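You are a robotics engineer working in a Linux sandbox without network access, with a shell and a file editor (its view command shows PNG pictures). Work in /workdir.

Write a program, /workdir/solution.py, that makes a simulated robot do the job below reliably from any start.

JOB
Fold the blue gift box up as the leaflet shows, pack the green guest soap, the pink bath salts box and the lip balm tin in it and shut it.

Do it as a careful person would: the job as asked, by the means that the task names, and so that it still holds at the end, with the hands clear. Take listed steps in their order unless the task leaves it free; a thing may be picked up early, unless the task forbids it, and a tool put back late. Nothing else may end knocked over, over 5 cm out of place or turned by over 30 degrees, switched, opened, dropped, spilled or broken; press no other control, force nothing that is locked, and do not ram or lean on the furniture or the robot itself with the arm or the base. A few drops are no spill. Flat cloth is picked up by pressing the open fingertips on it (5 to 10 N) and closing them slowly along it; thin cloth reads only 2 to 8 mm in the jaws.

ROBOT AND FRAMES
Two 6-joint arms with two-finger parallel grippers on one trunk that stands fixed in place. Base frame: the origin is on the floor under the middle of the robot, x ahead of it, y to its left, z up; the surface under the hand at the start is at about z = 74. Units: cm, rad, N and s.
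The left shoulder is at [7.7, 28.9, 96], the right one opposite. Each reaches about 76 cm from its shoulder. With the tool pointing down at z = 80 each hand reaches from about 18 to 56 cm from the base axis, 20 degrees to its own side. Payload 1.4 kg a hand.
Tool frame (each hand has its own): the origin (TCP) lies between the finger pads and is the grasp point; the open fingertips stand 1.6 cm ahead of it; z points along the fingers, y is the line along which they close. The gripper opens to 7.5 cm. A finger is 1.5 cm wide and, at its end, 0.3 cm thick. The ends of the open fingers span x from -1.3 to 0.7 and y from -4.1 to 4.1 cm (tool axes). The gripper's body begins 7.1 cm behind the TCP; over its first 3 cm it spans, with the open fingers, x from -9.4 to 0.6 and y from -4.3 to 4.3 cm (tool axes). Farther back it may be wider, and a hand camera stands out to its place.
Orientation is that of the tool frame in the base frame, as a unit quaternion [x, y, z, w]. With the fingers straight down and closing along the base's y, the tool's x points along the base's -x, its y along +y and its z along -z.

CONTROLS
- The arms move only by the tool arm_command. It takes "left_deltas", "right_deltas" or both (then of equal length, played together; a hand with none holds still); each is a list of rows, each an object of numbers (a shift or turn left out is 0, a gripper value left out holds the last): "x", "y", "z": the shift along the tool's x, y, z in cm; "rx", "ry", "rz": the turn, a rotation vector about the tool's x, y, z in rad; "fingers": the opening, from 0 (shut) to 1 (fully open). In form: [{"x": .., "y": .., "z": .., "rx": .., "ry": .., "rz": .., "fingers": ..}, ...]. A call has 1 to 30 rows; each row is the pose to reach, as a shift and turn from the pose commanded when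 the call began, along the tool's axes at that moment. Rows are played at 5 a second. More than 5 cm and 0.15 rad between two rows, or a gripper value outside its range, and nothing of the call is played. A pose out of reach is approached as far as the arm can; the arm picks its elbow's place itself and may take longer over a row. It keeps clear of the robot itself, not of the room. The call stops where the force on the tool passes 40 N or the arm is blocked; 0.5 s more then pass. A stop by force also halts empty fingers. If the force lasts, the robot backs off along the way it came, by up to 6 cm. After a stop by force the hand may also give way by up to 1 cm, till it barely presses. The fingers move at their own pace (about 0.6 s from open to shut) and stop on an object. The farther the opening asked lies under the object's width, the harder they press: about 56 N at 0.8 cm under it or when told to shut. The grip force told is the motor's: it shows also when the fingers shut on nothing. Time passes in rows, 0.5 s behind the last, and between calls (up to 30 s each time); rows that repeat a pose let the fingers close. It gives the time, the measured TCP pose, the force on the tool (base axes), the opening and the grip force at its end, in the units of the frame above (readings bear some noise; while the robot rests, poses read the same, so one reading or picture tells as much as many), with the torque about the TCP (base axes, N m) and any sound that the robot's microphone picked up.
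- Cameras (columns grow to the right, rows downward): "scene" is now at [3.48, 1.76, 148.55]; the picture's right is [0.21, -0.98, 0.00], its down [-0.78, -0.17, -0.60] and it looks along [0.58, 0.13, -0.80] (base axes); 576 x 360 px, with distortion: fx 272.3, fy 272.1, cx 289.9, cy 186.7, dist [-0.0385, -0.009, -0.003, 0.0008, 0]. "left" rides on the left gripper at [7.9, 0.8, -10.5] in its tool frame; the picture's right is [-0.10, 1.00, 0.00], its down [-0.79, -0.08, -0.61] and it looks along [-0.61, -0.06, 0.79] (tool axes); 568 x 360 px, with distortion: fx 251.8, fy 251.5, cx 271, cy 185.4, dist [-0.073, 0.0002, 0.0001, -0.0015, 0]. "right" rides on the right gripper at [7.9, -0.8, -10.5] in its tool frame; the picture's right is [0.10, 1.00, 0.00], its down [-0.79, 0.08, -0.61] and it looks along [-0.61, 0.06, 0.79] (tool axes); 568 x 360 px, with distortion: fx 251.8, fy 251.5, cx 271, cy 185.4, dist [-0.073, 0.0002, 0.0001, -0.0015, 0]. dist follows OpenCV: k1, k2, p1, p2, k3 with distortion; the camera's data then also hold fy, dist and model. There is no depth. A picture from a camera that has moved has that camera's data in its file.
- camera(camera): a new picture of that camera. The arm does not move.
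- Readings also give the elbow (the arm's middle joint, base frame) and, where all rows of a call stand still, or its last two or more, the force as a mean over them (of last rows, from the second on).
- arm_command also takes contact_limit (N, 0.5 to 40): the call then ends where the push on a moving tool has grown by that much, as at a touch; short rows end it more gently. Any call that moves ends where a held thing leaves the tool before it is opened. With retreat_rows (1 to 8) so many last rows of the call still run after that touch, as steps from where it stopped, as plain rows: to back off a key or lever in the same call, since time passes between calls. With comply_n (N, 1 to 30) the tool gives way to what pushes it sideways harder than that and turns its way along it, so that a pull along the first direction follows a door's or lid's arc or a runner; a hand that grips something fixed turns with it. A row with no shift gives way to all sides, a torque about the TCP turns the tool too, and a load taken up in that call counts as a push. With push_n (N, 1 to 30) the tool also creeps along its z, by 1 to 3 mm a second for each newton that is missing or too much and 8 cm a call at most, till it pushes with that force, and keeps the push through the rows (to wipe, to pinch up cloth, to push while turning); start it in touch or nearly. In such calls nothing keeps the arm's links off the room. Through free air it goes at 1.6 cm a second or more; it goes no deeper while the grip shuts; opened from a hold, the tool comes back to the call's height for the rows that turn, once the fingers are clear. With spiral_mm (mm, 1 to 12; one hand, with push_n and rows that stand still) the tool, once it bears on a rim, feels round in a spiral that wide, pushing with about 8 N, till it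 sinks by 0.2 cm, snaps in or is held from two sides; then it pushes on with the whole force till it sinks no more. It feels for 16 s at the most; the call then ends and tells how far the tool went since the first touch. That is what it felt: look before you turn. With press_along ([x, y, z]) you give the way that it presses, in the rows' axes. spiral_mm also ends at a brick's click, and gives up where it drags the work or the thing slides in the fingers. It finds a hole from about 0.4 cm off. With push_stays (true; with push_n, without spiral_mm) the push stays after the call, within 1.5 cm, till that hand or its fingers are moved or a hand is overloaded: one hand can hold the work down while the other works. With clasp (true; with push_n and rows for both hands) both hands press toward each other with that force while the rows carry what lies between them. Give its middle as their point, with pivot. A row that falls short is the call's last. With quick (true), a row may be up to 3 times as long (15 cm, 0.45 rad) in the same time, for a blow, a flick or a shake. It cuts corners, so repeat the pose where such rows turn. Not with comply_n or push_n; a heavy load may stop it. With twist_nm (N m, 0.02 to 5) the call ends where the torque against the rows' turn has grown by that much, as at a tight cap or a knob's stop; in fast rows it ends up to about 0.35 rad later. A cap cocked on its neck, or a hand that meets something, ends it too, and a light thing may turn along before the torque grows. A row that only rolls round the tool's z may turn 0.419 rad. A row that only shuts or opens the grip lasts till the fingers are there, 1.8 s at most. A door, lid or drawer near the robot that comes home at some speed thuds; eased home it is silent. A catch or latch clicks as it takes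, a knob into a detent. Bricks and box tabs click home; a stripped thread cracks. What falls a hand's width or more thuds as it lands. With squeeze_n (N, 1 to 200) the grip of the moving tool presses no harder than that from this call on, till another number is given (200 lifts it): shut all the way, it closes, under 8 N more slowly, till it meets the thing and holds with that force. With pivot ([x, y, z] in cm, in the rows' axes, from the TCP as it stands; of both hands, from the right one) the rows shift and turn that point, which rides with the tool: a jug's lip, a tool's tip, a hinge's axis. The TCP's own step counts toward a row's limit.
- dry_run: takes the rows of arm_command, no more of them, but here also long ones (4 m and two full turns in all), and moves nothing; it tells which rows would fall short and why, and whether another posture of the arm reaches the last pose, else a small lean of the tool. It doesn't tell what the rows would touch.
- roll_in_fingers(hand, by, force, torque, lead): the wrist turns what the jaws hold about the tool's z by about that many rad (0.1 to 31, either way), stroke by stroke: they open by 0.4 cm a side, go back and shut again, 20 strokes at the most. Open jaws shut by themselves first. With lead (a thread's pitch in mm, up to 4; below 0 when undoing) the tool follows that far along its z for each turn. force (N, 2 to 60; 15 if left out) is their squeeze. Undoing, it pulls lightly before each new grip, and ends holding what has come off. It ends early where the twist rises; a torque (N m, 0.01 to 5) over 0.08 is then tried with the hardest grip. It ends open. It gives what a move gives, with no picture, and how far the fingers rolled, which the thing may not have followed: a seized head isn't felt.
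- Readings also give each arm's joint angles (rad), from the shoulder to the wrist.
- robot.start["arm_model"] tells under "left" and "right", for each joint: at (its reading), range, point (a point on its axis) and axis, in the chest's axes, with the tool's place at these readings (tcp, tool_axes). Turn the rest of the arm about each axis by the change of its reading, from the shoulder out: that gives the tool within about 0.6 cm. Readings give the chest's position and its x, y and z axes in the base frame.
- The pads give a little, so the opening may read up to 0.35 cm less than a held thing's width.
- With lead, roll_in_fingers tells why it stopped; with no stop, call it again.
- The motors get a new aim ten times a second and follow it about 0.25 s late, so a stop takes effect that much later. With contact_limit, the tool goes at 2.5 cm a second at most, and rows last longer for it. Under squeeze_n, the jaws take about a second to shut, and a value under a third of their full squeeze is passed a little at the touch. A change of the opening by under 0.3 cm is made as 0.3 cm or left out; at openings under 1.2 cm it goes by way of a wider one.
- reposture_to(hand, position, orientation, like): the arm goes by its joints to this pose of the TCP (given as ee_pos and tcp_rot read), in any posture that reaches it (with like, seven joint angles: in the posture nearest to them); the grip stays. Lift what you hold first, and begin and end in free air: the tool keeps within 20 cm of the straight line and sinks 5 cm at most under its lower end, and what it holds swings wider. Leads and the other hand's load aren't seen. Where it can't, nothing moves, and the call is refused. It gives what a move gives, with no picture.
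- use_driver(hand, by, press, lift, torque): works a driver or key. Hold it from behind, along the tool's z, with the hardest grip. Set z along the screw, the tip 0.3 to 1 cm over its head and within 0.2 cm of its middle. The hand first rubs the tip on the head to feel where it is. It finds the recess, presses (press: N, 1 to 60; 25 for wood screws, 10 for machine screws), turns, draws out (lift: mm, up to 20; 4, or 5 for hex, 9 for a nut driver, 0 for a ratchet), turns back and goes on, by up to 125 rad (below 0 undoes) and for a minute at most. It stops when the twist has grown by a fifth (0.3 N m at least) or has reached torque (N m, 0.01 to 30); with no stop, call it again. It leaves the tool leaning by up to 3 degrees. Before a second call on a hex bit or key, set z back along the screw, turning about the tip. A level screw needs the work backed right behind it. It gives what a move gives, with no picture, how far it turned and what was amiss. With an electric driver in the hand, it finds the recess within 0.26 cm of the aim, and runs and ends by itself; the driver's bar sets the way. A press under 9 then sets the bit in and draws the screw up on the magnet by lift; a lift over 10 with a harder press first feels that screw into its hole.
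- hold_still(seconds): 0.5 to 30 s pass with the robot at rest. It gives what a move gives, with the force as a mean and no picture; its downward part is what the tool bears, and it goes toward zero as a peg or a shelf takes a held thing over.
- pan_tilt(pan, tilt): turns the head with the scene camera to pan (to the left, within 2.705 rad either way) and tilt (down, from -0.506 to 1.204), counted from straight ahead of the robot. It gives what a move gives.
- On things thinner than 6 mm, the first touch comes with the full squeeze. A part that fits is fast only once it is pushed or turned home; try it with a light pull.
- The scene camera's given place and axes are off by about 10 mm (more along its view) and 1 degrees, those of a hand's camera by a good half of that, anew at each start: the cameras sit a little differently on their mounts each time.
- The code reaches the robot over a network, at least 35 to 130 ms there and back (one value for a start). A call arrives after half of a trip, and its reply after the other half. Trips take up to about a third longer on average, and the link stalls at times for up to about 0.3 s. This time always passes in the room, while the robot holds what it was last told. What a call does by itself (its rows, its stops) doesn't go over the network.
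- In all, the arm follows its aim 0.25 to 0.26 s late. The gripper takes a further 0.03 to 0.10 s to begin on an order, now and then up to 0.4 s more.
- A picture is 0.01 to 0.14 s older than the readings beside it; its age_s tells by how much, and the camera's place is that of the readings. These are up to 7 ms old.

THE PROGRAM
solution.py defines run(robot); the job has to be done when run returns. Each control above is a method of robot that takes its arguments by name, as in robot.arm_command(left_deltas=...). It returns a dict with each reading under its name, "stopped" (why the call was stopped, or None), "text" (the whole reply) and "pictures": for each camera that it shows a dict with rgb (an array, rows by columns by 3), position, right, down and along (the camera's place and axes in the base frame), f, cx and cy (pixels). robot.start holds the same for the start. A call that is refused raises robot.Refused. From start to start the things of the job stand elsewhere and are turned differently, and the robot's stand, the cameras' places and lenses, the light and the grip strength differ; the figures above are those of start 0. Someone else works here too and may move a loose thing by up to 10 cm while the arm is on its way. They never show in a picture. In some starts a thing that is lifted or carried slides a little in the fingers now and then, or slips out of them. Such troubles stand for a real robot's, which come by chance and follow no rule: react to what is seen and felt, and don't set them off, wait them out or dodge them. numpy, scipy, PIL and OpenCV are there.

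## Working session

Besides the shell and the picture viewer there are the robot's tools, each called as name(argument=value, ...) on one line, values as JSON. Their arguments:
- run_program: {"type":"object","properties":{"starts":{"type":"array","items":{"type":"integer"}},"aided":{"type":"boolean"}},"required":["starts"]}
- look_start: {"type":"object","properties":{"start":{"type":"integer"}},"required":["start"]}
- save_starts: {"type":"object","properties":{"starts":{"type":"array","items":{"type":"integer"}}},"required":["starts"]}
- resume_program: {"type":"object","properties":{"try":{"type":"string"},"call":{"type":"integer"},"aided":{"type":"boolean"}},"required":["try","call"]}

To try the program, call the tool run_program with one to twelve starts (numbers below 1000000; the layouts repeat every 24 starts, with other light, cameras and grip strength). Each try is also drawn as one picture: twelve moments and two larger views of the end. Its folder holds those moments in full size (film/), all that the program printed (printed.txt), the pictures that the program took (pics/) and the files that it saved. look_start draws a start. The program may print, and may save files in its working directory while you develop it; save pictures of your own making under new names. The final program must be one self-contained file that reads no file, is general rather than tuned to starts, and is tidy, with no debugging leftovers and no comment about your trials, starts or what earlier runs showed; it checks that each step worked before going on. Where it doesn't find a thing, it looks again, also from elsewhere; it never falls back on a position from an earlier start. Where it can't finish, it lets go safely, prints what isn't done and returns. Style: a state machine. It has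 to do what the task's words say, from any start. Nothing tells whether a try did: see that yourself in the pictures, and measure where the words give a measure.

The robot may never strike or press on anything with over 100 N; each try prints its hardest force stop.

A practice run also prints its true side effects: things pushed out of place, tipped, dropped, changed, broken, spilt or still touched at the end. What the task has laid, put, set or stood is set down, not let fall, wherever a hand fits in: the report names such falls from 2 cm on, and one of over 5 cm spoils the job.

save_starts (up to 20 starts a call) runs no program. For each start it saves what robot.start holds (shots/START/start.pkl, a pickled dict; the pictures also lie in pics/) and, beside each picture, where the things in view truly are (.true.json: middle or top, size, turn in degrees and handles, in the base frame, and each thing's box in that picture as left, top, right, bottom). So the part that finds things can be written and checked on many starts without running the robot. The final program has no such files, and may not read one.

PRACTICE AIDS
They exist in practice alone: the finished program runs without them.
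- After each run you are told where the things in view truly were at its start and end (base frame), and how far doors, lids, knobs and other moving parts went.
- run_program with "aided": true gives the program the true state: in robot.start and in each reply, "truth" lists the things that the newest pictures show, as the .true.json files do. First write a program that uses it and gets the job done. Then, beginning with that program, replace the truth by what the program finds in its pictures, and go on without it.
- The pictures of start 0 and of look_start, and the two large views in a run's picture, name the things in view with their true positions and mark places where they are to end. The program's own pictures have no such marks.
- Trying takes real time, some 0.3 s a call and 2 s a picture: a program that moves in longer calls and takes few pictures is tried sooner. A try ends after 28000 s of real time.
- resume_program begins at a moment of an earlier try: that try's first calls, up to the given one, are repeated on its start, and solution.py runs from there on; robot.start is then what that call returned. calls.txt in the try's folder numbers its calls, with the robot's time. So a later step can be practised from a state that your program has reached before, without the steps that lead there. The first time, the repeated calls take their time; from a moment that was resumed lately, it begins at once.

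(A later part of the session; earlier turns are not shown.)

```bash
cd /workdir && sed -n 1,260p solution.py
```

```text
"""Fold the blue gift box, pack the three gifts in it and shut it.

Box frame: X to the right, Y toward the lid, z up from the table, origin in the middle of the box's floor.
Work on a side is written for the right side and mirrored for the left one (side = RIGHT or LEFT).
"""
import re
from collections import Counter, namedtuple
from itertools import product

import cv2
import numpy as np
from scipy.optimize import least_squares
from scipy.spatial.transform import Rotation

TABLE = 74.0
RIGHT, LEFT = 1, -1
HAND = {RIGHT: 'right', LEFT: 'left'}
FULL_GAP = 7.5
EX, EY, EZ = np.eye(3)
TCP = np.zeros(3)


class Failed(Exception):
    """A step did not work."""


def check(good, trouble):
    if not good:
        raise Failed(trouble)


def tried(action, *arguments):
    """Whether the action went through."""
    try:
        action(*arguments)
    except Failed as trouble:
        print(trouble)
        return False
    return True


def vec(*parts):
    return np.array(parts, float)


def unit(degrees):
    return vec(np.cos(np.radians(degrees)), np.sin(np.radians(degrees)))


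def bearing(way):
    return np.degrees(np.arctan2(way[1], way[0]))


def turn(axis, degrees):
    return cv2.Rodrigues(np.radians(degrees) * np.asarray(axis, float))[0]


def spin_between(first, second):
    """The rotation vector from one set of axes to another, in the first one's axes."""
    return Rotation.from_matrix(first.T @ second).as_rotvec()


def nudged(place, axes, change):
    """A pose shifted (cm) and turned (degrees) along its own axes."""
    return place + axes @ change[:3], axes @ turn(change[3:], 1)


def wrap(degrees):
    return (degrees + 180) % 360 - 180


# ---------------------------------------------------------------- arms

JOINT_LOW = vec(-2.583, -1.536, 0.45, -1.536, 0.035, -2.059)
JOINT_HIGH = vec(3.019, 2.059, 3.054, 1.536, 3.107, 2.059)
JOINT_STIFFNESS = vec(80, 80, 80, 10, 10, 10)
JOINT_DRAG = vec(3, 7, 5, 4, 4, 4) / 1000  # rad that friction keeps a joint behind its command
UPPER_ARM, FOREARM, FOREARM_RISE, WRIST, HAND_LENGTH, HAND_OFFSET = 26.4, 24.5, 6.0, 7.4, 16.63, 4.4
LONGEST_SPAN = 51.25
MOST_GIVE = 14.0  # an arm that trails its command much farther counts as blocked
SHOULDER = {'left': vec(6, 30, 96), 'right': vec(6, -30, 96)}
Aim = namedtuple('Aim', 'place axes gap')


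def solve_arm(hand, place, axes):
    """The joint angles that come nearest to this pose of the TCP, and by how much the arm is too short for it."""
    s = 1 if hand == 'left' else -1
    wrist = place - HAND_LENGTH * axes[:, 2] - HAND_OFFSET * axes[:, 0] - SHOULDER[hand]
    swing = np.arctan2(wrist[1], wrist[0])
    local = turn(EZ, -np.degrees(swing)) @ axes
    yaw, pitch = np.arcsin(np.clip(local[1, 2], -1, 1)), np.arctan2(-local[2, 2], local[0, 2])
    out, up = np.hypot(*wrist[:2]) - 2 - WRIST * np.cos(pitch), wrist[2] + WRIST * np.sin(pitch)
    lower, slope, lack = np.hypot(FOREARM, FOREARM_RISE), np.arctan2(up, out), np.hypot(out, up) - LONGEST_SPAN
    span = LONGEST_SPAN + min(lack, 0)
    first = slope + np.arccos((UPPER_ARM ** 2 + span ** 2 - lower ** 2) / (2 * UPPER_ARM * span))
    second = np.arctan2(span * np.sin(slope) - UPPER_ARM * np.sin(first), span * np.cos(slope) - UPPER_ARM * np.cos(first))
    second -= np.arctan2(FOREARM_RISE, FOREARM)
    rest = (turn(EY, np.degrees(pitch)) @ turn(EZ, np.degrees(yaw))).T @ local
    roll = np.arctan2(rest[2, 1], rest[1, 1])
    return vec(-s * swing, np.pi / 2 - first, first - second, pitch + second, np.pi / 2 + s * yaw, -s * roll), lack


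def joints_for(hand, place, axes):
    return solve_arm(hand, place, axes)[0]


def arm_shape(hand, q):
    """The TCP's place and axes at these joint angles, and each joint's place and axis."""
    s = 1 if hand == 'left' else -1
    plane, root = turn(EZ, np.degrees(-s * q[0])), SHOULDER[hand]
    first, second = np.pi / 2 - q[1], np.pi / 2 - q[1] - q[2]
    pitch = q[3] - second

    def along(slope):
        return plane @ vec(np.cos(slope), 0, np.sin(slope))

    shoulder = root + 2 * along(0)
    elbow = shoulder + UPPER_ARM * along(first)
    knuckle = elbow + FOREARM * along(second) + FOREARM_RISE * along(second + np.pi / 2)
    wrist = knuckle + WRIST * along(-pitch)
    pitched = plane @ turn(EY, np.degrees(pitch))
    yawed = pitched @ turn(EZ, np.degrees(s * (q[4] - np.pi / 2)))
    axes = yawed @ turn(EX, np.degrees(-s * q[5])) @ turn(EY, 90)
    place = wrist + HAND_LENGTH * axes[:, 2] + HAND_OFFSET * axes[:, 0]
    spins = [-s * EZ, plane[:, 1], plane[:, 1], plane[:, 1], s * pitched[:, 2], -s * yawed[:, 0]]
    return place, axes, np.array([root, shoulder, elbow, knuckle, wrist, wrist]), np.array(spins)


def within_reach(hand, place, axes, spare=1.0):
    """Whether the arm gets to this pose with `spare` cm to go and no joint at its end."""
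    q, lack = solve_arm(hand, place, axes)
    return lack < -spare and min((q - JOINT_LOW).min(), (JOINT_HIGH - q).min()) > .06


def under_load(hand, place, axes, force, at):
    """The pose to command so that the soft arm rests at this pose while its point `at` pushes with `force`, or with
    less where the arm would give way too far."""
    if not np.any(force):
        return place, axes
    q = joints_for(hand, place, axes)
    _, _, points, spins = arm_shape(hand, q)
    bend = np.cross(spins, (at - points) / 100) @ force / JOINT_STIFFNESS
    give = np.linalg.norm(arm_shape(hand, q + bend)[0] - place)
    return arm_shape(hand, q + bend * min(1, MOST_GIVE / give))[:2]


def attitude(camera, nod=0.0, tilt=0.0):
    """Tool axes with the fingers down and the camera toward this heading; nod swings the fingertips away from the
    camera's side, tilt swings them to the left of that heading."""
    return turn(EZ, camera) @ turn(EX, tilt) @ turn(EY, nod) @ np.diag([1.0, -1, -1])


def between(first, second, part):
    """The aim that lies this part of the way from one aim to another."""
    return Aim(first.place + part * (second.place - first.place),
               first.axes @ turn(spin_between(first.axes, second.axes), np.degrees(part)),
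               first.gap + part * (second.gap - first.gap))


def rows_between(first, second, shift, spin):
    """How many rows of this shift and spin it takes from one aim to another."""
    return max(np.linalg.norm(second.place - first.place) / shift, np.linalg.norm(spin_between(first.axes, second.axes)) / spin)


class Arms:
    """Moves both arms by true poses in the base frame and keeps track of what was last commanded."""

    def __init__(self, robot):
        self.robot, self.last = robot, robot.start
        self.zero = {hand: np.zeros(6) for hand in HAND.values()}  # true joint angles less their readings
        self.aim, self.sent, self.lead = {}, {}, {}
        self.busy = ()  # the hands that moved last
        self.clicks = 0  # heard so far
        for hand in HAND.values():
            self.start_anew(hand, self.gap(hand))

    def start_anew(self, hand, gap):
        """Takes the commanded pose to be the measured one, or to lie as far beyond it as a load bends the arm."""
        force, torque = vec(*self.last[hand + '_wrist_force']), vec(*self.last[hand + '_ft_torque'])
        poses = self.pose(hand), self.reading(hand)
        if np.linalg.norm(force) > 7:
            lever = 100 * np.cross(force, torque) / (force @ force)
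            poses = [under_load(hand, place, axes, -force, place + lever) for place, axes in poses]
        self.aim[hand], self.sent[hand], self.lead[hand] = Aim(*poses[0], gap), poses[1], np.zeros(6)

    def anchor(self, hand):
        """Commands the hand's pose once more, in the base frame. Rows only tell changes, so the error of having taken
        a measured pose for the commanded one would else stay in all of them. For a hand in free air."""
        place, axes = self.sent[hand]
        try:
            self.take(self.robot.reposture_to(hand=hand, position=place.tolist(), like=list(self.last[hand + '_joint angles']),
                                              orientation=Rotation.from_matrix(axes).as_quat().tolist()))
        except self.robot.Refused as refusal:
            print(refusal)

    def reading(self, hand):
        return np.array(self.last[hand + '_ee_pos'], float), Rotation.from_quat(self.last[hand + '_tcp_rot']).as_matrix()

    def pose(self, hand):
        return arm_shape(hand, joints_for(hand, *self.reading(hand)) + self.zero[hand])[:2]

    def gap(self, hand):
        return float(self.last[hand + '_finger_gap'])

    def take(self, reply):
        self.last = reply
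        self.clicks += str(reply.get('heard')).count('click')

    def wait(self, seconds):
        self.take(self.robot.hold_still(seconds=seconds))

    def steps(self, hand, aims, step):
        """The aims with so many poses between them that no row is longer than step."""
        rows, before = [], self.aim[hand]
        for aim in aims:
            count = 1 + int(rows_between(before, aim, min(3.3, step), min(.09, step / 12)))
            rows += [between(before, aim, part) for part in np.arange(1, count + 1) / count]
            before = aim
        return rows

    def move(self, paths, step=4.0, restarts=3, **options):
        """Plays {hand: [aims]} and raises Failed where the moving hands are stopped. It goes on where the stop only
        came from card slipping off a finger, or from the friction in an arm that holds still."""
        rows = {hand: self.steps(hand, aims, step) for hand, aims in paths.items()}
        count, self.busy = max(map(len, rows.values())), tuple(paths)
        for first in range(0, count, 30):
            deltas, before = {}, (dict(self.aim), dict(self.sent), dict(self.lead))
            for hand, aims in rows.items():
                part = [aims[min(i, len(aims) - 1)] for i in range(first, min(count, first + 30))]
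                start = self.sent[hand]
                deltas[hand + '_deltas'] = [self.row(start, self.send(hand, aim), aim.gap) for aim in part]
            try:
                self.take(self.robot.arm_command(**deltas, **options))
            except self.robot.Refused as refusal:
                self.aim, self.sent, self.lead = before
                raise Failed(str(refusal))
            stop, held = self.last['stopped'], {hand: aim for hand, aim in self.aim.items() if hand not in rows}
            for hand in HAND.values():
                if stop or any(key.startswith(hand + ' hand out of reach') for key in self.last):
                    self.start_anew(hand, self.aim[hand].gap)
            if stop:
                check(restarts and ('left the tool' in stop or any(f'({hand} hand)' in stop for hand in held)), stop)
                for hand, aim in held.items():
                    self.press(hand, aim, .9)
                done = first + int(re.search(r'\d+', stop).group())
                return self.move({hand: aims[done:] or aims[-1:] for hand, aims in rows.items()}, step, restarts - 1, **options)

    def press(self, hand, aim, share=1.0):
        """Leans toward an aim that lies beyond what the hand touches. It goes in two halves and ends at rest, and
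        less far if the arm still takes that for a blockage."""
        start = self.aim[hand]

        def lean(part):
            self.move({hand: [between(start, aim, part / 2)]}, 1.2, 0)
            self.move({hand: [between(start, aim, part)] * 4}, 1.2, 0)

        check(any(tried(lean, share * part) for part in (1, .9, .7)), f'the {hand} hand cannot hold the card down')

    def send(self, hand, aim):
        """Takes the aim as the next one and gives the pose to command: each joint a little ahead, against its friction,
```

run_program(starts=[168,170,172,174,176,178,180,182,184,186,187,190])

```text
start 168: the program ran to its end; ended at 1013 s after 527 calls; force stops 1, the hardest at 40 N; side effects: none; picture: runs/098_start168/film.png
truly, at the start (base frame, cm): blue gift box middle [39.3, 18.3, 74.1], turned -90.0 degrees; green guest soap middle [58.3, -31.9, 75.4], turned -119.0 degrees; blue gift box inside top [39.7, 18.3, 74.3], turned -90.0 degrees; pink bath salts box middle [51.5, -28.1, 75.4], turned -119.0 degrees; lip balm tin middle [44.7, -24.3, 75.3], turned -119.0 degrees; blue gift box right front ear middle [30.4, 6.2, 74.1], turned to -0.0 degrees (shut 90.0, open 0.0); blue gift box front wall middle [30.3, 18.3, 74.1], turned to 0.0 degrees (shut 90.0, open 0.0); blue gift box right outer wall middle [39.3, 5.3, 74.1], turned to -0.0 degrees (shut 90.0, open 0.0); blue gift box right wall top middle [39.3, 1.8, 74.1], turned to 0.0 degrees (shut 90.0, open 0.0); blue gift box right inner wall middle [39.3, -1.6, 74.1], turned to 0.0 degrees (shut 90.0, open 0.0); blue gift box left front ear middle [30.3, 30.4, 74.1], turned to -0.0 degrees (shut 90.0, open 0.0); blue gift box right back ear middle [48.2,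 6.2, 74.1], turned to 0.0 degrees (shut 90.0, open 0.0); blue gift box back wall middle [48.4, 18.3, 74.1], turned to -0.0 degrees (shut 90.0, open 0.0); blue gift box left outer wall middle [39.3, 31.3, 74.1], turned to -0.0 degrees (shut 90.0, open 0.0); wooden gift tray middle [51.5, -28.1, 74.5], turned -119.0 degrees; blue gift box left wall top middle [39.3, 34.8, 74.1], turned to 0.0 degrees (shut 90.0, open 0.0)
truly, at the end (base frame, cm): blue gift box middle [39.7, 10.5, 74.1], turned -87.0 degrees; blue gift box left wall top middle [39.3, 20.0, 80.5], turned to 83.5 degrees (shut 90.0, open 0.0); blue gift box left front ear middle [36.0, 19.9, 77.2], turned to 89.5 degrees (shut 90.0, open 0.0); blue gift box left outer wall middle [39.3, 20.3, 77.3], turned to 89.6 degrees (shut 90.0, open 0.0); blue gift box left lid wing middle [39.4, 19.2, 77.9], turned to 89.1 degrees (shut 90.0, open 0.0); blue gift box left inner wall middle [39.3, 19.6, 77.4], turned to 95.8 degrees (shut 90.0, open 0.0); blue gift box left back ear middle [42.5, 20.2, 77.1], turned to 89.5 degrees (shut 90.0, open 0.0); wooden gift tray middle [51.5, -28.1, 74.5], turned -119.0 degrees; blue gift box front wall middle [33.8, 10.2, 77.3], turned to 89.2 degrees (shut 90.0, open 0.0); blue gift box tuck flap middle [34.1, 10.2, 77.2], turned to 88.5 degrees (shut 90.0, open 0.0); blue gift box lid middle [39.8, 10.5, 80.2], turned to 91.1 degrees (shut 90.0, open 0.0); blue gift box right wall top middle [40.2, 1.0, 80.5], turned to 87.2 degrees (shut 90.0, open 0.0); blue gift box back wall middle [45.6, 10.8, 77.3], turned to 91.2 degrees (shut 90.0, open 0.0); blue gift box right outer wall middle [40.2, 0.7, 77.3], turned to 89.6 degrees (shut 90.0, open 0.0); blue gift box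 right inner wall middle [40.2, 1.4, 77.4], turned to 92.1 degrees (shut 90.0, open 0.0); blue gift box right lid wing middle [40.2, 1.8, 77.9], turned to 90.7 degrees (shut 90.0, open 0.0)
truly, parts that move: blue gift box right front ear turns from 90 (shut) to 0 (open) degrees: -0 at the start, -23.1 to 140.3 on the way, 89.5 at the end; blue gift box front wall turns from 90 (shut) to 0 (open) degrees: 0 at the start, 0 to 144.7 on the way, 89.2 at the end; blue gift box right outer wall turns from 90 (shut) to 0 (open) degrees: -0 at the start, -0.1 to 90.6 on the way, 89.6 at the end; blue gift box right wall top turns from 90 (shut) to 0 (open) degrees: 0 at the start, 0 to 156.7 on the way, 87.2 at the end; blue gift box right inner wall turns from 90 (shut) to 0 (open) degrees: 0 at the start, -0.1 to 107.9 on the way, 92.1 at the end; blue gift box left front ear turns from 90 (shut) to 0 (open) degrees: -0 at the start, -23.1 to 140.6 on the way, 89.5 at the end; blue gift box right back ear turns from 90 (shut) to 0 (open) degrees: 0 at the start, 0 to 160.9 on the way, 89.5 at the end; blue gift box back wall turns from 90 (shut) to 0 (open) degrees: -0 at the start, -0.2 to 92.3 on the way, 91.2 at the end
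The box is folded, packed and shut.

start 170: the program ran to its end; ended at 1106 s after 603 calls; force stops 0; side effects: none; picture: runs/098_start170/film.png
truly, at the start (base frame, cm): blue gift box middle [45.6, 24.0, 74.1], turned -96.0 degrees; green guest soap middle [37.9, -20.6, 75.4], turned 137.0 degrees; blue gift box inside top [46.0, 24.0, 74.3], turned -96.0 degrees; pink bath salts box middle [43.2, -14.9, 75.4], turned 137.0 degrees; lip balm tin middle [48.5, -9.2, 75.3], turned 137.0 degrees; blue gift box front wall middle [36.6, 24.9, 74.1], turned to 0.0 degrees (shut 90.0, open 0.0); blue gift box right front ear middle [35.5, 12.8, 74.1], turned to -0.0 degrees (shut 90.0, open 0.0); wooden gift tray middle [43.2, -14.9, 74.5], turned 137.0 degrees; blue gift box right outer wall middle [44.3, 11.1, 74.1], turned to -0.0 degrees (shut 90.0, open 0.0); blue gift box right wall top middle [44.0, 7.6, 74.1], turned to 0.0 degrees (shut 90.0, open 0.0); blue gift box left front ear middle [37.9, 37.0, 74.1], turned to -0.0 degrees (shut 90.0, open 0.0); blue gift box right inner wall middle [43.7, 4.2, 74.1], turned to 0.0 degrees (shut 90.0, open 0.0); blue gift box left outer wall middle [46.9, 37.0, 74.1], turned to -0.0 degrees (shut 90.0, open 0.0); blue gift box back wall middle [54.6, 23.2, 74.1], turned to -0.0 degrees (shut 90.0, open 0.0); blue gift box right back ear middle [53.3, 11.1, 74.1], turned to 0.0 degrees (shut 90.0, open 0.0); blue gift box left wall top middle [47.2, 40.4, 74.1], turned to 0.0 degrees (shut 90.0, open 0.0)
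truly, at the end (base frame, cm): blue gift box middle [37.5, 12.7, 74.1], turned -85.0 degrees; blue gift box left wall top middle [36.7, 22.2, 80.5], turned to 83.2 degrees (shut 90.0, open 0.0); blue gift box left front ear middle [33.4, 21.9, 77.2], turned to 89.5 degrees (shut 90.0, open 0.0); blue gift box left outer wall middle [36.7, 22.5, 77.3], turned to 89.6 degrees (shut 90.0, open 0.0); blue gift box left lid wing middle [36.8, 21.4, 77.9], turned to 90.0 degrees (shut 90.0, open 0.0); blue gift box left inner wall middle [36.7, 21.8, 77.4], turned to 96.1 degrees (shut 90.0, open 0.0); blue gift box left back ear middle [39.9, 22.4, 77.1], turned to 89.5 degrees (shut 90.0, open 0.0); blue gift box lid middle [37.5, 12.7, 80.2], turned to 91.1 degrees (shut 90.0, open 0.0); blue gift box front wall middle [31.5, 12.2, 77.3], turned to 89.2 degrees (shut 90.0, open 0.0); blue gift box tuck flap middle [31.8, 12.2, 77.2], turned to 88.5 degrees (shut 90.0, open 0.0); wooden gift tray middle [43.2, -14.9, 74.5], turned 137.0 degrees; blue gift box back wall middle [43.3, 13.1, 77.3], turned to 91.2 degrees (shut 90.0, open 0.0); blue gift box right wall top middle [38.2, 3.2, 80.5], turned to 83.4 degrees (shut 90.0, open 0.0); blue gift box right lid wing middle [38.2, 4.0, 77.9], turned to 90.0 degrees (shut 90.0, open 0.0); blue gift box right inner wall middle [38.2, 3.6, 77.4], turned to 95.9 degrees (shut 90.0, open 0.0); blue gift box right outer wall middle [38.2, 2.9, 77.3], turned to 89.6 degrees (shut 90.0, open 0.0)
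truly, parts that move: blue gift box front wall turns from 90 (shut) to 0 (open) degrees: 0 at the start, 0 to 145.8 on the way, 89.2 at the end; blue gift box right front ear turns from 90 (shut) to 0 (open) degrees: -0 at the start, -26.3 to 140.3 on the way, 89.5 at the end; blue gift box right outer wall turns from 90 (shut) to 0 (open) degrees: -0 at the start, -0.1 to 90.6 on the way, 89.6 at the end; blue gift box right wall top turns from 90 (shut) to 0 (open) degrees: 0 at the start, 0 to 156.6 on the way, 83.4 at the end; blue gift box left front ear turns from 90 (shut) to 0 (open) degrees: -0 at the start, -26.3 to 139.9 on the way, 89.5 at the end; blue gift box right inner wall turns from 90 (shut) to 0 (open) degrees: 0 at the start, -0.1 to 109.9 on the way, 95.9 at the end; blue gift box left outer wall turns from 90 (shut) to 0 (open) degrees: -0 at the start, -0 to 90.4 on the way, 89.6 at the end; blue gift box back wall turns from 90 (shut) to 0 (open) degrees: -0 at the start, -0.3 to 92.3 on the way, 91.2 at the end
stopped in row 9 (right hand): the arm was blocked (hand on something outside); the commanded pose is now the measured one
stopped in row 9 (right hand): the arm was blocked (hand on something outside); the commanded pose is now the measured one
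stopped in row 8 (right hand): the arm was blocked (hand on something outside); the commanded pose is now the measured one
left back ear: the right hand cannot hold the card down
stopped in row 9 (right hand): the arm was blocked (hand on something outside); the commanded pose is now the measured one
stopped in row 9 (right hand): the arm was blocked (hand on something outside); the commanded pose is now the measured one
stopped in row 9 (right hand): the arm was blocked (hand on something outside); the commanded pose is now the measured one
stopped in row 9 (right hand): the arm was blocked (hand on something outside); the commanded pose is now the measured one
put the gift in: the fingers do not hold the soap
The box is folded, packed and shut.

start 172: the program ran to its end; ended at 686 s after 393 calls; force stops 0; side effects: none; picture: runs/098_start172/film.png
truly, at the start (base frame, cm): blue gift box middle [44.3, 17.7, 74.1], turned -63.0 degrees; green guest soap middle [41.9, -27.6, 75.4], turned 178.0 degrees; blue gift box inside top [44.7, 17.8, 74.3], turned -63.0 degrees; pink bath salts box middle [42.1, -19.8, 75.4], turned 178.0 degrees; lip balm tin middle [42.3, -12.0, 75.3], turned 178.0 degrees; blue gift box front wall middle [36.3, 13.6, 74.1], turned to 0.0 degrees (shut 90.0, open 0.0); blue gift box right front ear middle [41.8, 2.8, 74.1], turned to -0.0 degrees (shut 90.0, open 0.0); blue gift box left front ear middle [30.9, 24.5, 74.1], turned to -0.0 degrees (shut 90.0, open 0.0); wooden gift tray middle [42.1, -19.8, 74.5], turned 178.0 degrees; blue gift box right outer wall middle [50.2, 6.0, 74.1], turned to -0.0 degrees (shut 90.0, open 0.0); blue gift box right wall top middle [51.7, 2.9, 74.1], turned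 to 0.0 degrees (shut 90.0, open 0.0); blue gift box left outer wall middle [38.5, 29.3, 74.1], turned to -0.0 degrees (shut 90.0, open 0.0); blue gift box right inner wall middle [53.2, -0.1, 74.1], turned to 0.0 degrees (shut 90.0, open 0.0); blue gift box left wall top middle [37.0, 32.4, 74.1], turned to 0.0 degrees (shut 90.0, open 0.0); blue gift box back wall middle [52.4, 21.7, 74.1], turned to -0.0 degrees (shut 90.0, open 0.0); blue gift box right back ear middle [57.7, 10.8, 74.1], turned to 0.0 degrees (shut 90.0, open 0.0)
truly, at the end (base frame, cm): blue gift box middle [38.1, 19.2, 74.1], turned -92.0 degrees; green guest soap middle [41.9, -27.6, 75.4], turned 178.0 degrees; blue gift box inside top [38.5, 19.2, 74.3], turned -92.0 degrees; pink bath salts box middle [42.1, -19.8, 75.4], turned 178.0 degrees; lip balm tin middle [42.3, -12.0, 75.3], turned 178.0 degrees; blue gift box left inner wall middle [38.7, 34.8, 77.9], turned to 3.5 degrees (shut 90.0, open 0.0); blue gift box left front ear middle [34.8, 29.1, 77.5], turned to 82.9 degrees (shut 90.0, open 0.0); blue gift box left wall top middle [38.7, 35.3, 74.5], turned to 94.2 degrees (shut 90.0, open 0.0); blue gift box left outer wall middle [38.6, 32.2, 74.2], turned to 0.2 degrees (shut 90.0, open 0.0); blue gift box front wall middle [31.8, 19.4, 77.2], turned to 82.3 degrees (shut 90.0, open 0.0); wooden gift tray middle [42.1, -19.8, 74.5], turned 178.0 degrees; blue gift box left back ear middle [47.4, 28.7, 76.8], turned to 83.3 degrees (shut 90.0, open 0.0); blue gift box right front ear middle [34.1, 9.5, 77.5], turned to 83.5 degrees (shut 90.0, open 0.0); blue gift box back wall middle [47.2, 18.9, 74.2], turned to 0.0 degrees (shut 90.0, open 0.0); blue gift box left lid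 wing middle [56.5, 29.6, 74.2], turned to 0.2 degrees (shut 90.0, open 0.0); blue gift box right outer wall middle [37.7, 6.2, 74.2], turned to 0.0 degrees (shut 90.0, open 0.0)
truly, parts that move: blue gift box front wall turns from 90 (shut) to 0 (open) degrees: 0 at the start, 0 to 144.9 on the way, 82.3 at the end; blue gift box right front ear turns from 90 (shut) to 0 (open) degrees: -0 at the start, -23.6 to 140.6 on the way, 83.5 at the end; blue gift box left front ear turns from 90 (shut) to 0 (open) degrees: -0 at the start, -23.6 to 140 on the way, 82.9 at the end; blue gift box right outer wall turns from 90 (shut) to 0 (open) degrees: -0 at the start, -0.1 to 8.6 on the way, 0 at the end; blue gift box right wall top turns from 90 (shut) to 0 (open) degrees: 0 at the start, 0 to 157 on the way, 94.4 at the end; blue gift box left outer wall turns from 90 (shut) to 0 (open) degrees: -0 at the start, -0 to 7.4 on the way, 0.2 at the end; blue gift box right inner wall turns from 90 (shut) to 0 (open) degrees: 0 at the start, 0 to 16.6 on the way, 4.2 at the end; blue gift box left wall top turns from 90 (shut) to 0 (open) degrees: 0 at the start, 0 to 157.3 on the way, 94.2 at the end
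right inner wall: the right inner wall has not stayed up
right inner wall: the right inner wall has not stayed up
right inner wall: the right inner wall has not stayed up
right inner wall: the right inner wall has not stayed up
Not done: right inner wall, draw in further, back wall, right outer wall, lock the right side, clamp the side, left outer wall, lock the left side, place the box, pick a gift, put the gift in, right wing, left wing, tuck flap, lower the lid, shut the lid, inspect

start 174: the program ran to its end; ended at 959 s after 521 calls; force stops 2, the hardest at 40 N; side effects: none; picture: runs/098_start174/film.png
truly, at the start (base frame, cm): blue gift box middle [46.0, 7.2, 74.1], turned -99.0 degrees; green guest soap middle [59.0, -20.7, 75.4], turned -19.0 degrees; blue gift box inside top [46.4, 7.1, 74.3], turned -99.0 degrees; pink bath salts box middle [56.5, -28.1, 75.4], turned -19.0 degrees; lip balm tin middle [54.0, -35.5, 75.3], turned -19.0 degrees; blue gift box right front ear middle [35.3, -3.4, 74.1], turned to -0.0 degrees (shut 90.0, open 0.0); blue gift box front wall middle [37.1, 8.6, 74.1], turned to 0.0 degrees (shut 90.0, open 0.0); blue gift box right outer wall middle [44.0, -5.7, 74.1], turned to -0.0 degrees (shut 90.0, open 0.0); blue gift box left front ear middle [39.0, 20.5, 74.1], turned to -0.0 degrees (shut 90.0, open 0.0); blue gift box right wall top middle [43.4, -9.1, 74.1], turned to 0.0 degrees (shut 90.0, open 0.0); blue gift box right inner wall middle [42.9, -12.5, 74.1], turned to 0.0 degrees (shut 90.0, open 0.0); blue gift box left outer wall middle [48.0, 20.0, 74.1], turned to -0.0 degrees (shut 90.0, open 0.0); blue gift box right back ear middle [52.9, -6.2, 74.1], turned to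 0.0 degrees (shut 90.0, open 0.0); blue gift box back wall middle [54.9, 5.8, 74.1], turned to -0.0 degrees (shut 90.0, open 0.0); blue gift box left wall top middle [48.5, 23.5, 74.1], turned to 0.0 degrees (shut 90.0, open 0.0); wooden gift tray middle [56.5, -28.1, 74.5], turned -19.0 degrees
truly, at the end (base frame, cm): blue gift box middle [38.8, 10.0, 74.1], turned -88.0 degrees; blue gift box left wall top middle [38.5, 19.5, 80.5], turned to 81.8 degrees (shut 90.0, open 0.0); blue gift box left front ear middle [35.2, 19.4, 77.2], turned to 89.5 degrees (shut 90.0, open 0.0); blue gift box left outer wall middle [38.5, 19.8, 77.3], turned to 89.6 degrees (shut 90.0, open 0.0); blue gift box left inner wall middle [38.5, 19.1, 77.4], turned to 97.5 degrees (shut 90.0, open 0.0); blue gift box left lid wing middle [38.6, 18.6, 77.9], turned to 91.1 degrees (shut 90.0, open 0.0); blue gift box left back ear middle [41.7, 19.6, 77.1], turned to 89.5 degrees (shut 90.0, open 0.0); blue gift box front wall middle [32.9, 9.8, 77.3], turned to 89.2 degrees (shut 90.0, open 0.0); blue gift box tuck flap middle [33.2, 9.8, 77.2], turned to 88.5 degrees (shut 90.0, open 0.0); blue gift box lid middle [38.9, 10.0, 80.2], turned to 91.1 degrees (shut 90.0, open 0.0); wooden gift tray middle [56.5, -28.1, 74.5], turned -19.0 degrees; blue gift box right wall top middle [39.2, 0.5, 80.5], turned to 84.6 degrees (shut 90.0, open 0.0); blue gift box back wall middle [44.7, 10.2, 77.3], turned to 91.2 degrees (shut 90.0, open 0.0); blue gift box right outer wall middle [39.2, 0.1, 77.3], turned to 89.6 degrees (shut 90.0, open 0.0); blue gift box right inner wall middle [39.1, 0.8, 77.4], turned to 94.7 degrees (shut 90.0, open 0.0); blue gift box right lid wing middle [39.2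, 1.3, 77.9], turned to 89.4 degrees (shut 90.0, open 0.0)
truly, parts that move: blue gift box right front ear turns from 90 (shut) to 0 (open) degrees: -0 at the start, -27.9 to 140.5 on the way, 89.5 at the end; blue gift box front wall turns from 90 (shut) to 0 (open) degrees: 0 at the start, 0 to 146.9 on the way, 89.2 at the end; blue gift box right outer wall turns from 90 (shut) to 0 (open) degrees: -0 at the start, -0.1 to 90.6 on the way, 89.6 at the end; blue gift box left front ear turns from 90 (shut) to 0 (open) degrees: -0 at the start, -27.9 to 140.5 on the way, 89.5 at the end; blue gift box right wall top turns from 90 (shut) to 0 (open) degrees: 0 at the start, 0 to 156.7 on the way, 84.6 at the end; blue gift box right inner wall turns from 90 (shut) to 0 (open) degrees: 0 at the start, 0 to 107.6 on the way, 94.7 at the end; blue gift box left outer wall turns from 90 (shut) to 0 (open) degrees: -0 at the start, -0.1 to 90.4 on the way, 89.6 at the end; blue gift box right back ear turns from 90 (shut) to 0 (open) degrees: 0 at the start, 0 to 160.1 on the way, 89.5 at the end
The box is folded, packed and shut.

start 176: the program ran to its end; ended at 968 s after 515 calls; force stops 0; side effects: none; picture: runs/098_start176/film.png
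truly, at the start (base frame, cm): blue gift box middle [44.2, 24.6, 74.1], turned -98.0 degrees; green guest soap middle [57.3, -9.7, 75.4], turned -19.0 degrees; blue gift box inside top [44.5, 24.6, 74.3], turned -98.0 degrees; pink bath salts box middle [54.8, -17.1, 75.4], turned -19.0 degrees; lip balm tin middle [52.3, -24.5, 75.3], turned -19.0 degrees; blue gift box right front ear middle [33.6, 13.9, 74.1], turned to -0.0 degrees (shut 90.0, open 0.0); blue gift box front wall middle [35.2, 25.9, 74.1], turned to 0.0 degrees (shut 90.0, open 0.0); blue gift box right outer wall middle [42.3, 11.8, 74.1], turned to -0.0 degrees (shut 90.0, open 0.0); blue gift box right wall top middle [41.8, 8.3, 74.1], turned to 0.0 degrees (shut 90.0, open 0.0); blue gift box right inner wall middle [41.3, 4.9, 74.1], turned to 0.0 degrees (shut 90.0, open 0.0); blue gift box left front ear middle [37.1, 37.9, 74.1], turned to -0.0 degrees (shut 90.0, open 0.0); blue gift box right back ear middle [51.3, 11.4, 74.1], turned to 0.0 degrees (shut 90.0, open 0.0); blue gift box back wall middle [53.1, 23.4, 74.1], turned to -0.0 degrees (shut 90.0, open 0.0); blue gift box left outer wall middle [46.0, 37.5, 74.1], turned to -0.0 degrees (shut 90.0, open 0.0); wooden gift tray middle [54.8, -17.1, 74.5], turned -19.0 degrees; blue gift box left wall top middle [46.5, 41.0, 74.1], turned to 0.0 degrees (shut 90.0, open 0.0)
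truly, at the end (base frame, cm): blue gift box middle [40.8, 10.4, 74.1], turned -87.0 degrees; blue gift box left wall top middle [40.2, 19.9, 80.5], turned to 81.7 degrees (shut 90.0, open 0.0); blue gift box left front ear middle [36.9, 19.7, 77.2], turned to 89.5 degrees (shut 90.0, open 0.0); blue gift box left outer wall middle [40.2, 20.3, 77.3], turned to 89.6 degrees (shut 90.0, open 0.0); blue gift box left inner wall middle [40.3, 19.6, 77.4], turned to 97.6 degrees (shut 90.0, open 0.0); blue gift box left lid wing middle [40.3, 19.1, 77.9], turned to 89.9 degrees (shut 90.0, open 0.0); blue gift box left back ear middle [43.4, 20.1, 77.1], turned to 89.6 degrees (shut 90.0, open 0.0); blue gift box front wall middle [34.9, 10.1, 77.3], turned to 89.2 degrees (shut 90.0, open 0.0); blue gift box tuck flap middle [35.2, 10.1, 77.2], turned to 88.5 degrees (shut 90.0, open 0.0); blue gift box lid middle [40.8, 10.4, 80.2], turned to 91.1 degrees (shut 90.0, open 0.0); blue gift box back wall middle [46.6, 10.8, 77.3], turned to 91.2 degrees (shut 90.0, open 0.0); wooden gift tray middle [54.8, -17.1, 74.5], turned -19.0 degrees; blue gift box right wall top middle [41.4, 0.9, 80.5], turned to 83.0 degrees (shut 90.0, open 0.0); blue gift box right outer wall middle [41.4, 0.6, 77.3], turned to 89.6 degrees (shut 90.0, open 0.0); blue gift box right inner wall middle [41.4, 1.3, 77.4], turned to 96.3 degrees (shut 90.0, open 0.0); blue gift box right lid wing middle [41.4, 1.7, 77.9], turned to 89.7 degrees (shut 90.0, open 0.0)
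truly, parts that move: blue gift box right front ear turns from 90 (shut) to 0 (open) degrees: -0 at the start, -24.6 to 141.1 on the way, 89.5 at the end; blue gift box front wall turns from 90 (shut) to 0 (open) degrees: 0 at the start, 0 to 145.2 on the way, 89.2 at the end; blue gift box right outer wall turns from 90 (shut) to 0 (open) degrees: -0 at the start, -0.1 to 90.6 on the way, 89.6 at the end; blue gift box right wall top turns from 90 (shut) to 0 (open) degrees: 0 at the start, -0.5 to 157 on the way, 83 at the end; blue gift box right inner wall turns from 90 (shut) to 0 (open) degrees: 0 at the start, 0 to 109.8 on the way, 96.3 at the end; blue gift box left front ear turns from 90 (shut) to 0 (open) degrees: -0 at the start, -24.6 to 139.8 on the way, 89.5 at the end; blue gift box right back ear turns from 90 (shut) to 0 (open) degrees: 0 at the start, -0.1 to 161.9 on the way, 89.5 at the end; blue gift box back wall turns from 90 (shut) to 0 (open) degrees: -0 at the start, -0.4 to 92.3 on the way, 91.2 at the end
The box is folded, packed and shut.

start 178: the program ran to its end; ended at 1028 s after 536 calls; force stops 0; side effects: none; picture: runs/098_start178/film.png
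truly, at the start (base frame, cm): blue gift box middle [38.5, 12.4, 74.1], turned -54.0 degrees; green guest soap middle [36.7, -23.1, 75.4], turned 33.0 degrees; blue gift box inside top [38.8, 12.6, 74.3], turned -54.0 degrees; pink bath salts box middle [40.9, -29.7, 75.4], turned 33.0 degrees; lip balm tin middle [45.2, -36.2, 75.3], turned 33.0 degrees; blue gift box front wall middle [31.1, 7.1, 74.1], turned to 0.0 degrees (shut 90.0, open 0.0); wooden gift tray middle [40.9, -29.7, 74.5], turned 33.0 degrees; blue gift box left front ear middle [24.1, 17.0, 74.1], turned to -0.0 degrees (shut 90.0, open 0.0); blue gift box right front ear middle [38.3, -2.6, 74.1], turned to -0.0 degrees (shut 90.0, open 0.0); blue gift box left outer wall middle [30.9, 23.0, 74.1], turned to -0.0 degrees (shut 90.0, open 0.0); blue gift box right outer wall middle [46.1, 1.9, 74.1], turned to -0.0 degrees (shut 90.0, open 0.0); blue gift box left wall top middle [28.8, 25.8, 74.1], turned to 0.0 degrees (shut 90.0, open 0.0); blue gift box right wall top middle [48.1, -1.0, 74.1], turned to 0.0 degrees (shut 90.0, open 0.0); blue gift box back wall middle [45.8, 17.7, 74.1], turned to -0.0 degrees (shut 90.0, open 0.0); blue gift box left inner wall middle [26.8, 28.6, 74.1], turned to 0.0 degrees (shut 90.0, open 0.0); blue gift box right inner wall middle [50.1, -3.7, 74.1], turned to 0.0 degrees (shut 90.0, open 0.0)
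truly, at the end (base frame, cm): blue gift box middle [39.1, 9.9, 74.1], turned -87.0 degrees; wooden gift tray middle [40.9, -29.7, 74.5], turned 33.0 degrees; blue gift box left wall top middle [38.6, 19.4, 80.5], turned to 84.0 degrees (shut 90.0, open 0.0); blue gift box left front ear middle [35.2, 19.2, 77.2], turned to 89.5 degrees (shut 90.0, open 0.0); blue gift box left outer wall middle [38.5, 19.7, 77.3], turned to 89.6 degrees (shut 90.0, open 0.0); blue gift box left inner wall middle [38.6, 19.0, 77.4], turned to 95.3 degrees (shut 90.0, open 0.0); blue gift box left lid wing middle [38.6, 18.6, 77.9], turned to 89.9 degrees (shut 90.0, open 0.0); blue gift box left back ear middle [41.8, 19.5, 77.1], turned to 89.5 degrees (shut 90.0, open 0.0); blue gift box front wall middle [33.1, 9.5, 77.3], turned to 89.2 degrees (shut 90.0, open 0.0); blue gift box lid middle [39.1, 9.9, 80.2], turned to 91.1 degrees (shut 90.0, open 0.0); blue gift box tuck flap middle [33.4, 9.6, 77.2], turned to 88.5 degrees (shut 90.0, open 0.0); blue gift box back wall middle [44.9, 10.2, 77.3], turned to 91.2 degrees (shut 90.0, open 0.0); blue gift box right wall top middle [39.6, 0.4, 80.5], turned to 83.8 degrees (shut 90.0, open 0.0); blue gift box right front ear middle [36.3, 0.2, 77.2], turned to 89.5 degrees (shut 90.0, open 0.0); blue gift box right outer wall middle [39.6, 0.0, 77.3], turned to 89.6 degrees (shut 90.0, open 0.0); blue gift box right inner wall middle [39.6, 0.7, 77.4], turned to 95.5 degrees (shut 90.0, open 0.0)
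truly, parts that move: blue gift box front wall turns from 90 (shut) to 0 (open) degrees: 0 at the start, 0 to 145.6 on the way, 89.2 at the end; blue gift box left front ear turns from 90 (shut) to 0 (open) degrees: -0 at the start, -25.6 to 140.5 on the way, 89.5 at the end; blue gift box right front ear turns from 90 (shut) to 0 (open) degrees: -0 at the start, -25.6 to 140.9 on the way, 89.5 at the end; blue gift box left outer wall turns from 90 (shut) to 0 (open) degrees: -0 at the start, -0.1 to 90.4 on the way, 89.6 at the end; blue gift box right outer wall turns from 90 (shut) to 0 (open) degrees: -0 at the start, -0.1 to 90.6 on the way, 89.6 at the end; blue gift box left wall top turns from 90 (shut) to 0 (open) degrees: 0 at the start, 0 to 157 on the way, 84 at the end; blue gift box right wall top turns from 90 (shut) to 0 (open) degrees: 0 at the start, 0 to 156.9 on the way, 83.8 at the end; blue gift box back wall turns from 90 (shut) to 0 (open) degrees: -0 at the start, -0.6 to 92.3 on the way, 91.2 at the end
The box is folded, packed and shut.

start 180: the program ran to its end; ended at 639 s after 373 calls; force stops 2, the hardest at 40 N; side effects: none; picture: runs/098_start180/film.png
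truly, at the start (base frame, cm): blue gift box middle [40.3, 20.7, 74.2], turned -130.0 degrees; green guest soap middle [33.3, -19.7, 75.4], turned 122.0 degrees; blue gift box inside top [40.6, 20.5, 74.3], turned -130.0 degrees; pink bath salts box middle [40.0, -15.6, 75.4], turned 122.0 degrees; lip balm tin middle [46.6, -11.5, 75.3], turned 122.0 degrees; blue gift box right outer wall middle [31.9, 10.8, 74.2], turned to -0.0 degrees (shut 90.0, open 0.0); blue gift box front wall middle [33.4, 26.5, 74.2], turned to -0.0 degrees (shut 90.0, open 0.0); blue gift box right front ear middle [25.7, 17.2, 74.2], turned to -0.0 degrees (shut 90.0, open 0.0); blue gift box right wall top middle [29.7, 8.1, 74.2], turned to 0.0 degrees (shut 90.0, open 0.0); blue gift box back wall middle [47.2, 14.9, 74.2], turned to -0.0 degrees (shut 90.0, open 0.0); blue gift box right back ear middle [39.3, 5.7, 74.2], turned to -0.0 degrees (shut 90.0, open 0.0); blue gift box right inner wall middle [27.5, 5.5, 74.2], turned to 0.0 degrees (shut 90.0, open 0.0); blue gift box left outer wall middle [48.7, 30.7, 74.2], turned to -0.0 degrees (shut 90.0, open 0.0); blue gift box left front ear middle [41.3, 35.7, 74.2], turned to -0.0 degrees (shut 90.0, open 0.0); blue gift box left back ear middle [54.9, 24.3, 74.2], turned to -0.0 degrees (shut 90.0, open 0.0); blue gift box lid middle [54.0, 9.2, 74.2], turned to 0.0 degrees (shut 90.0, open 0.0)
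truly, at the end (base frame, cm): blue gift box middle [38.4, 18.8, 74.1], turned -93.0 degrees; green guest soap middle [33.3, -19.7, 75.4], turned 122.0 degrees; blue gift box inside top [38.8, 18.8, 74.3], turned -93.0 degrees; pink bath salts box middle [40.0, -15.6, 75.4], turned 122.0 degrees; lip balm tin middle [46.6, -11.5, 75.3], turned 122.0 degrees; blue gift box left inner wall middle [39.2, 34.4, 77.9], turned to 5.6 degrees (shut 90.0, open 0.0); blue gift box left front ear middle [35.3, 28.8, 77.4], turned to 82.8 degrees (shut 90.0, open 0.0); blue gift box left wall top middle [39.3, 34.9, 74.5], turned to 93.8 degrees (shut 90.0, open 0.0); blue gift box left outer wall middle [39.1, 31.8, 74.2], turned to 0.4 degrees (shut 90.0, open 0.0); blue gift box front wall middle [32.2, 19.2, 77.3], turned to 84.4 degrees (shut 90.0, open 0.0); blue gift box left back ear middle [47.8, 28.2, 76.8], turned to 82.3 degrees (shut 90.0, open 0.0); wooden gift tray middle [39.9, -15.6, 74.5], turned 122.0 degrees; blue gift box right front ear middle [34.3, 9.3, 77.4], turned to 83.9 degrees (shut 90.0, open 0.0); blue gift box back wall middle [47.4, 18.3, 74.2], turned to 0.0 degrees (shut 90.0, open 0.0); blue gift box left lid wing middle [57.0, 28.9, 74.2], turned to 0.2 degrees (shut 90.0, open 0.0); blue gift box right back ear middle [46.8, 9.2, 76.8], turned to 96.5 degrees (shut 90.0, open 0.0)
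truly, parts that move: blue gift box right outer wall turns from 90 (shut) to 0 (open) degrees: -0 at the start, -0.1 to 10.4 on the way, 1 at the end; blue gift box front wall turns from 90 (shut) to 0 (open) degrees: -0 at the start, -0 to 146 on the way, 84.4 at the end; blue gift box right front ear turns from 90 (shut) to 0 (open) degrees: -0 at the start, -26.8 to 141.2 on the way, 83.9 at the end; blue gift box right wall top turns from 90 (shut) to 0 (open) degrees: 0 at the start, -0.1 to 156.6 on the way, 94.2 at the end; blue gift box back wall turns from 90 (shut) to 0 (open) degrees: -0 at the start, -0 to 1 on the way, 0 at the end; blue gift box right back ear turns from 90 (shut) to 0 (open) degrees: -0 at the start, -0.1 to 161.8 on the way, 96.5 at the end; blue gift box right inner wall turns from 90 (shut) to 0 (open) degrees: 0 at the start, -0.1 to 19.6 on the way, 6.8 at the end; blue gift box left outer wall turns from 90 (shut) to 0 (open) degrees: -0 at the start, -0.1 to 9.5 on the way, 0.4 at the end
right inner wall: the right inner wall has not stayed up
right inner wall: the right inner wall has not stayed up
right inner wall: the finger missed the card's edge
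right inner wall: the finger missed the card's edge
Not done: right inner wall, draw in further, back wall, right outer wall, lock the right side, clamp the side, left outer wall, lock the left side, place the box, pick a gift, put the gift in, right wing, left wing, tuck flap, lower the lid, shut the lid, inspect

start 182: the program ran to its end; ended at 1006 s after 532 calls; force stops 0; side effects: none; picture: runs/098_start182/film.png
truly, at the start (base frame, cm): blue gift box middle [43.8, 13.8, 74.1], turned -104.0 degrees; green guest soap middle [62.3, -15.3, 75.4], turned -35.0 degrees; blue gift box inside top [44.2, 13.7, 74.3], turned -104.0 degrees; pink bath salts box middle [57.8, -21.7, 75.4], turned -35.0 degrees; lip balm tin middle [53.3, -28.1, 75.3], turned -35.0 degrees; blue gift box right front ear middle [32.2, 4.3, 74.1], turned to -0.0 degrees (shut 90.0, open 0.0); blue gift box front wall middle [35.1, 16.1, 74.1], turned to 0.0 degrees (shut 90.0, open 0.0); blue gift box right inner wall middle [38.9, -5.4, 74.1], turned to 0.0 degrees (shut 90.0, open 0.0); blue gift box right outer wall middle [40.6, 1.3, 74.1], turned to -0.0 degrees (shut 90.0, open 0.0); blue gift box right wall top middle [39.7, -2.1, 74.1], turned to 0.0 degrees (shut 90.0, open 0.0); blue gift box left front ear middle [38.2, 27.8, 74.1], turned to -0.0 degrees (shut 90.0, open 0.0); wooden gift tray middle [57.8, -21.7, 74.5], turned -35.0 degrees; blue gift box right back ear middle [49.4, -0.1, 74.1], turned to 0.0 degrees (shut 90.0, open 0.0); blue gift box back wall middle [52.6, 11.6, 74.1], turned to -0.0 degrees (shut 90.0, open 0.0); blue gift box left outer wall middle [47.1, 26.4, 74.1], turned to -0.0 degrees (shut 90.0, open 0.0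); blue gift box left wall top middle [47.9, 29.8, 74.1], turned to 0.0 degrees (shut 90.0, open 0.0)
truly, at the end (base frame, cm): blue gift box middle [38.3, 11.0, 74.1], turned -89.0 degrees; green guest soap middle [39.2, 16.7, 75.3], turned 0.0 degrees; blue gift box inside top [38.7, 11.0, 74.3], turned -89.0 degrees; blue gift box left wall top middle [38.0, 20.5, 80.5], turned to 81.6 degrees (shut 90.0, open 0.0); blue gift box left front ear middle [34.7, 20.4, 77.2], turned to 89.5 degrees (shut 90.0, open 0.0); blue gift box left outer wall middle [38.0, 20.8, 77.3], turned to 89.6 degrees (shut 90.0, open 0.0); blue gift box left inner wall middle [38.0, 20.1, 77.5], turned to 97.7 degrees (shut 90.0, open 0.0); blue gift box left lid wing middle [38.1, 19.7, 77.9], turned to 90.2 degrees (shut 90.0, open 0.0); blue gift box left back ear middle [41.2, 20.6, 77.1], turned to 89.5 degrees (shut 90.0, open 0.0); blue gift box front wall middle [32.3, 10.8, 77.3], turned to 89.2 degrees (shut 90.0, open 0.0); blue gift box tuck flap middle [32.6, 10.8, 77.2], turned to 88.5 degrees (shut 90.0, open 0.0); blue gift box lid middle [38.3, 11.0, 80.2], turned to 91.1 degrees (shut 90.0, open 0.0); blue gift box back wall middle [44.1, 11.1, 77.3], turned to 91.2 degrees (shut 90.0, open 0.0); blue gift box right wall top middle [38.5, 1.4, 80.5], turned to 83.1 degrees (shut 90.0, open 0.0); blue gift box right front ear middle [35.2, 1.4, 77.2], turned to 89.5 degrees (shut 90.0, open 0.0); blue gift box right outer wall middle [38.5, 1.1, 77.3], turned to 89.6 degrees (shut 90.0, open 0.0)
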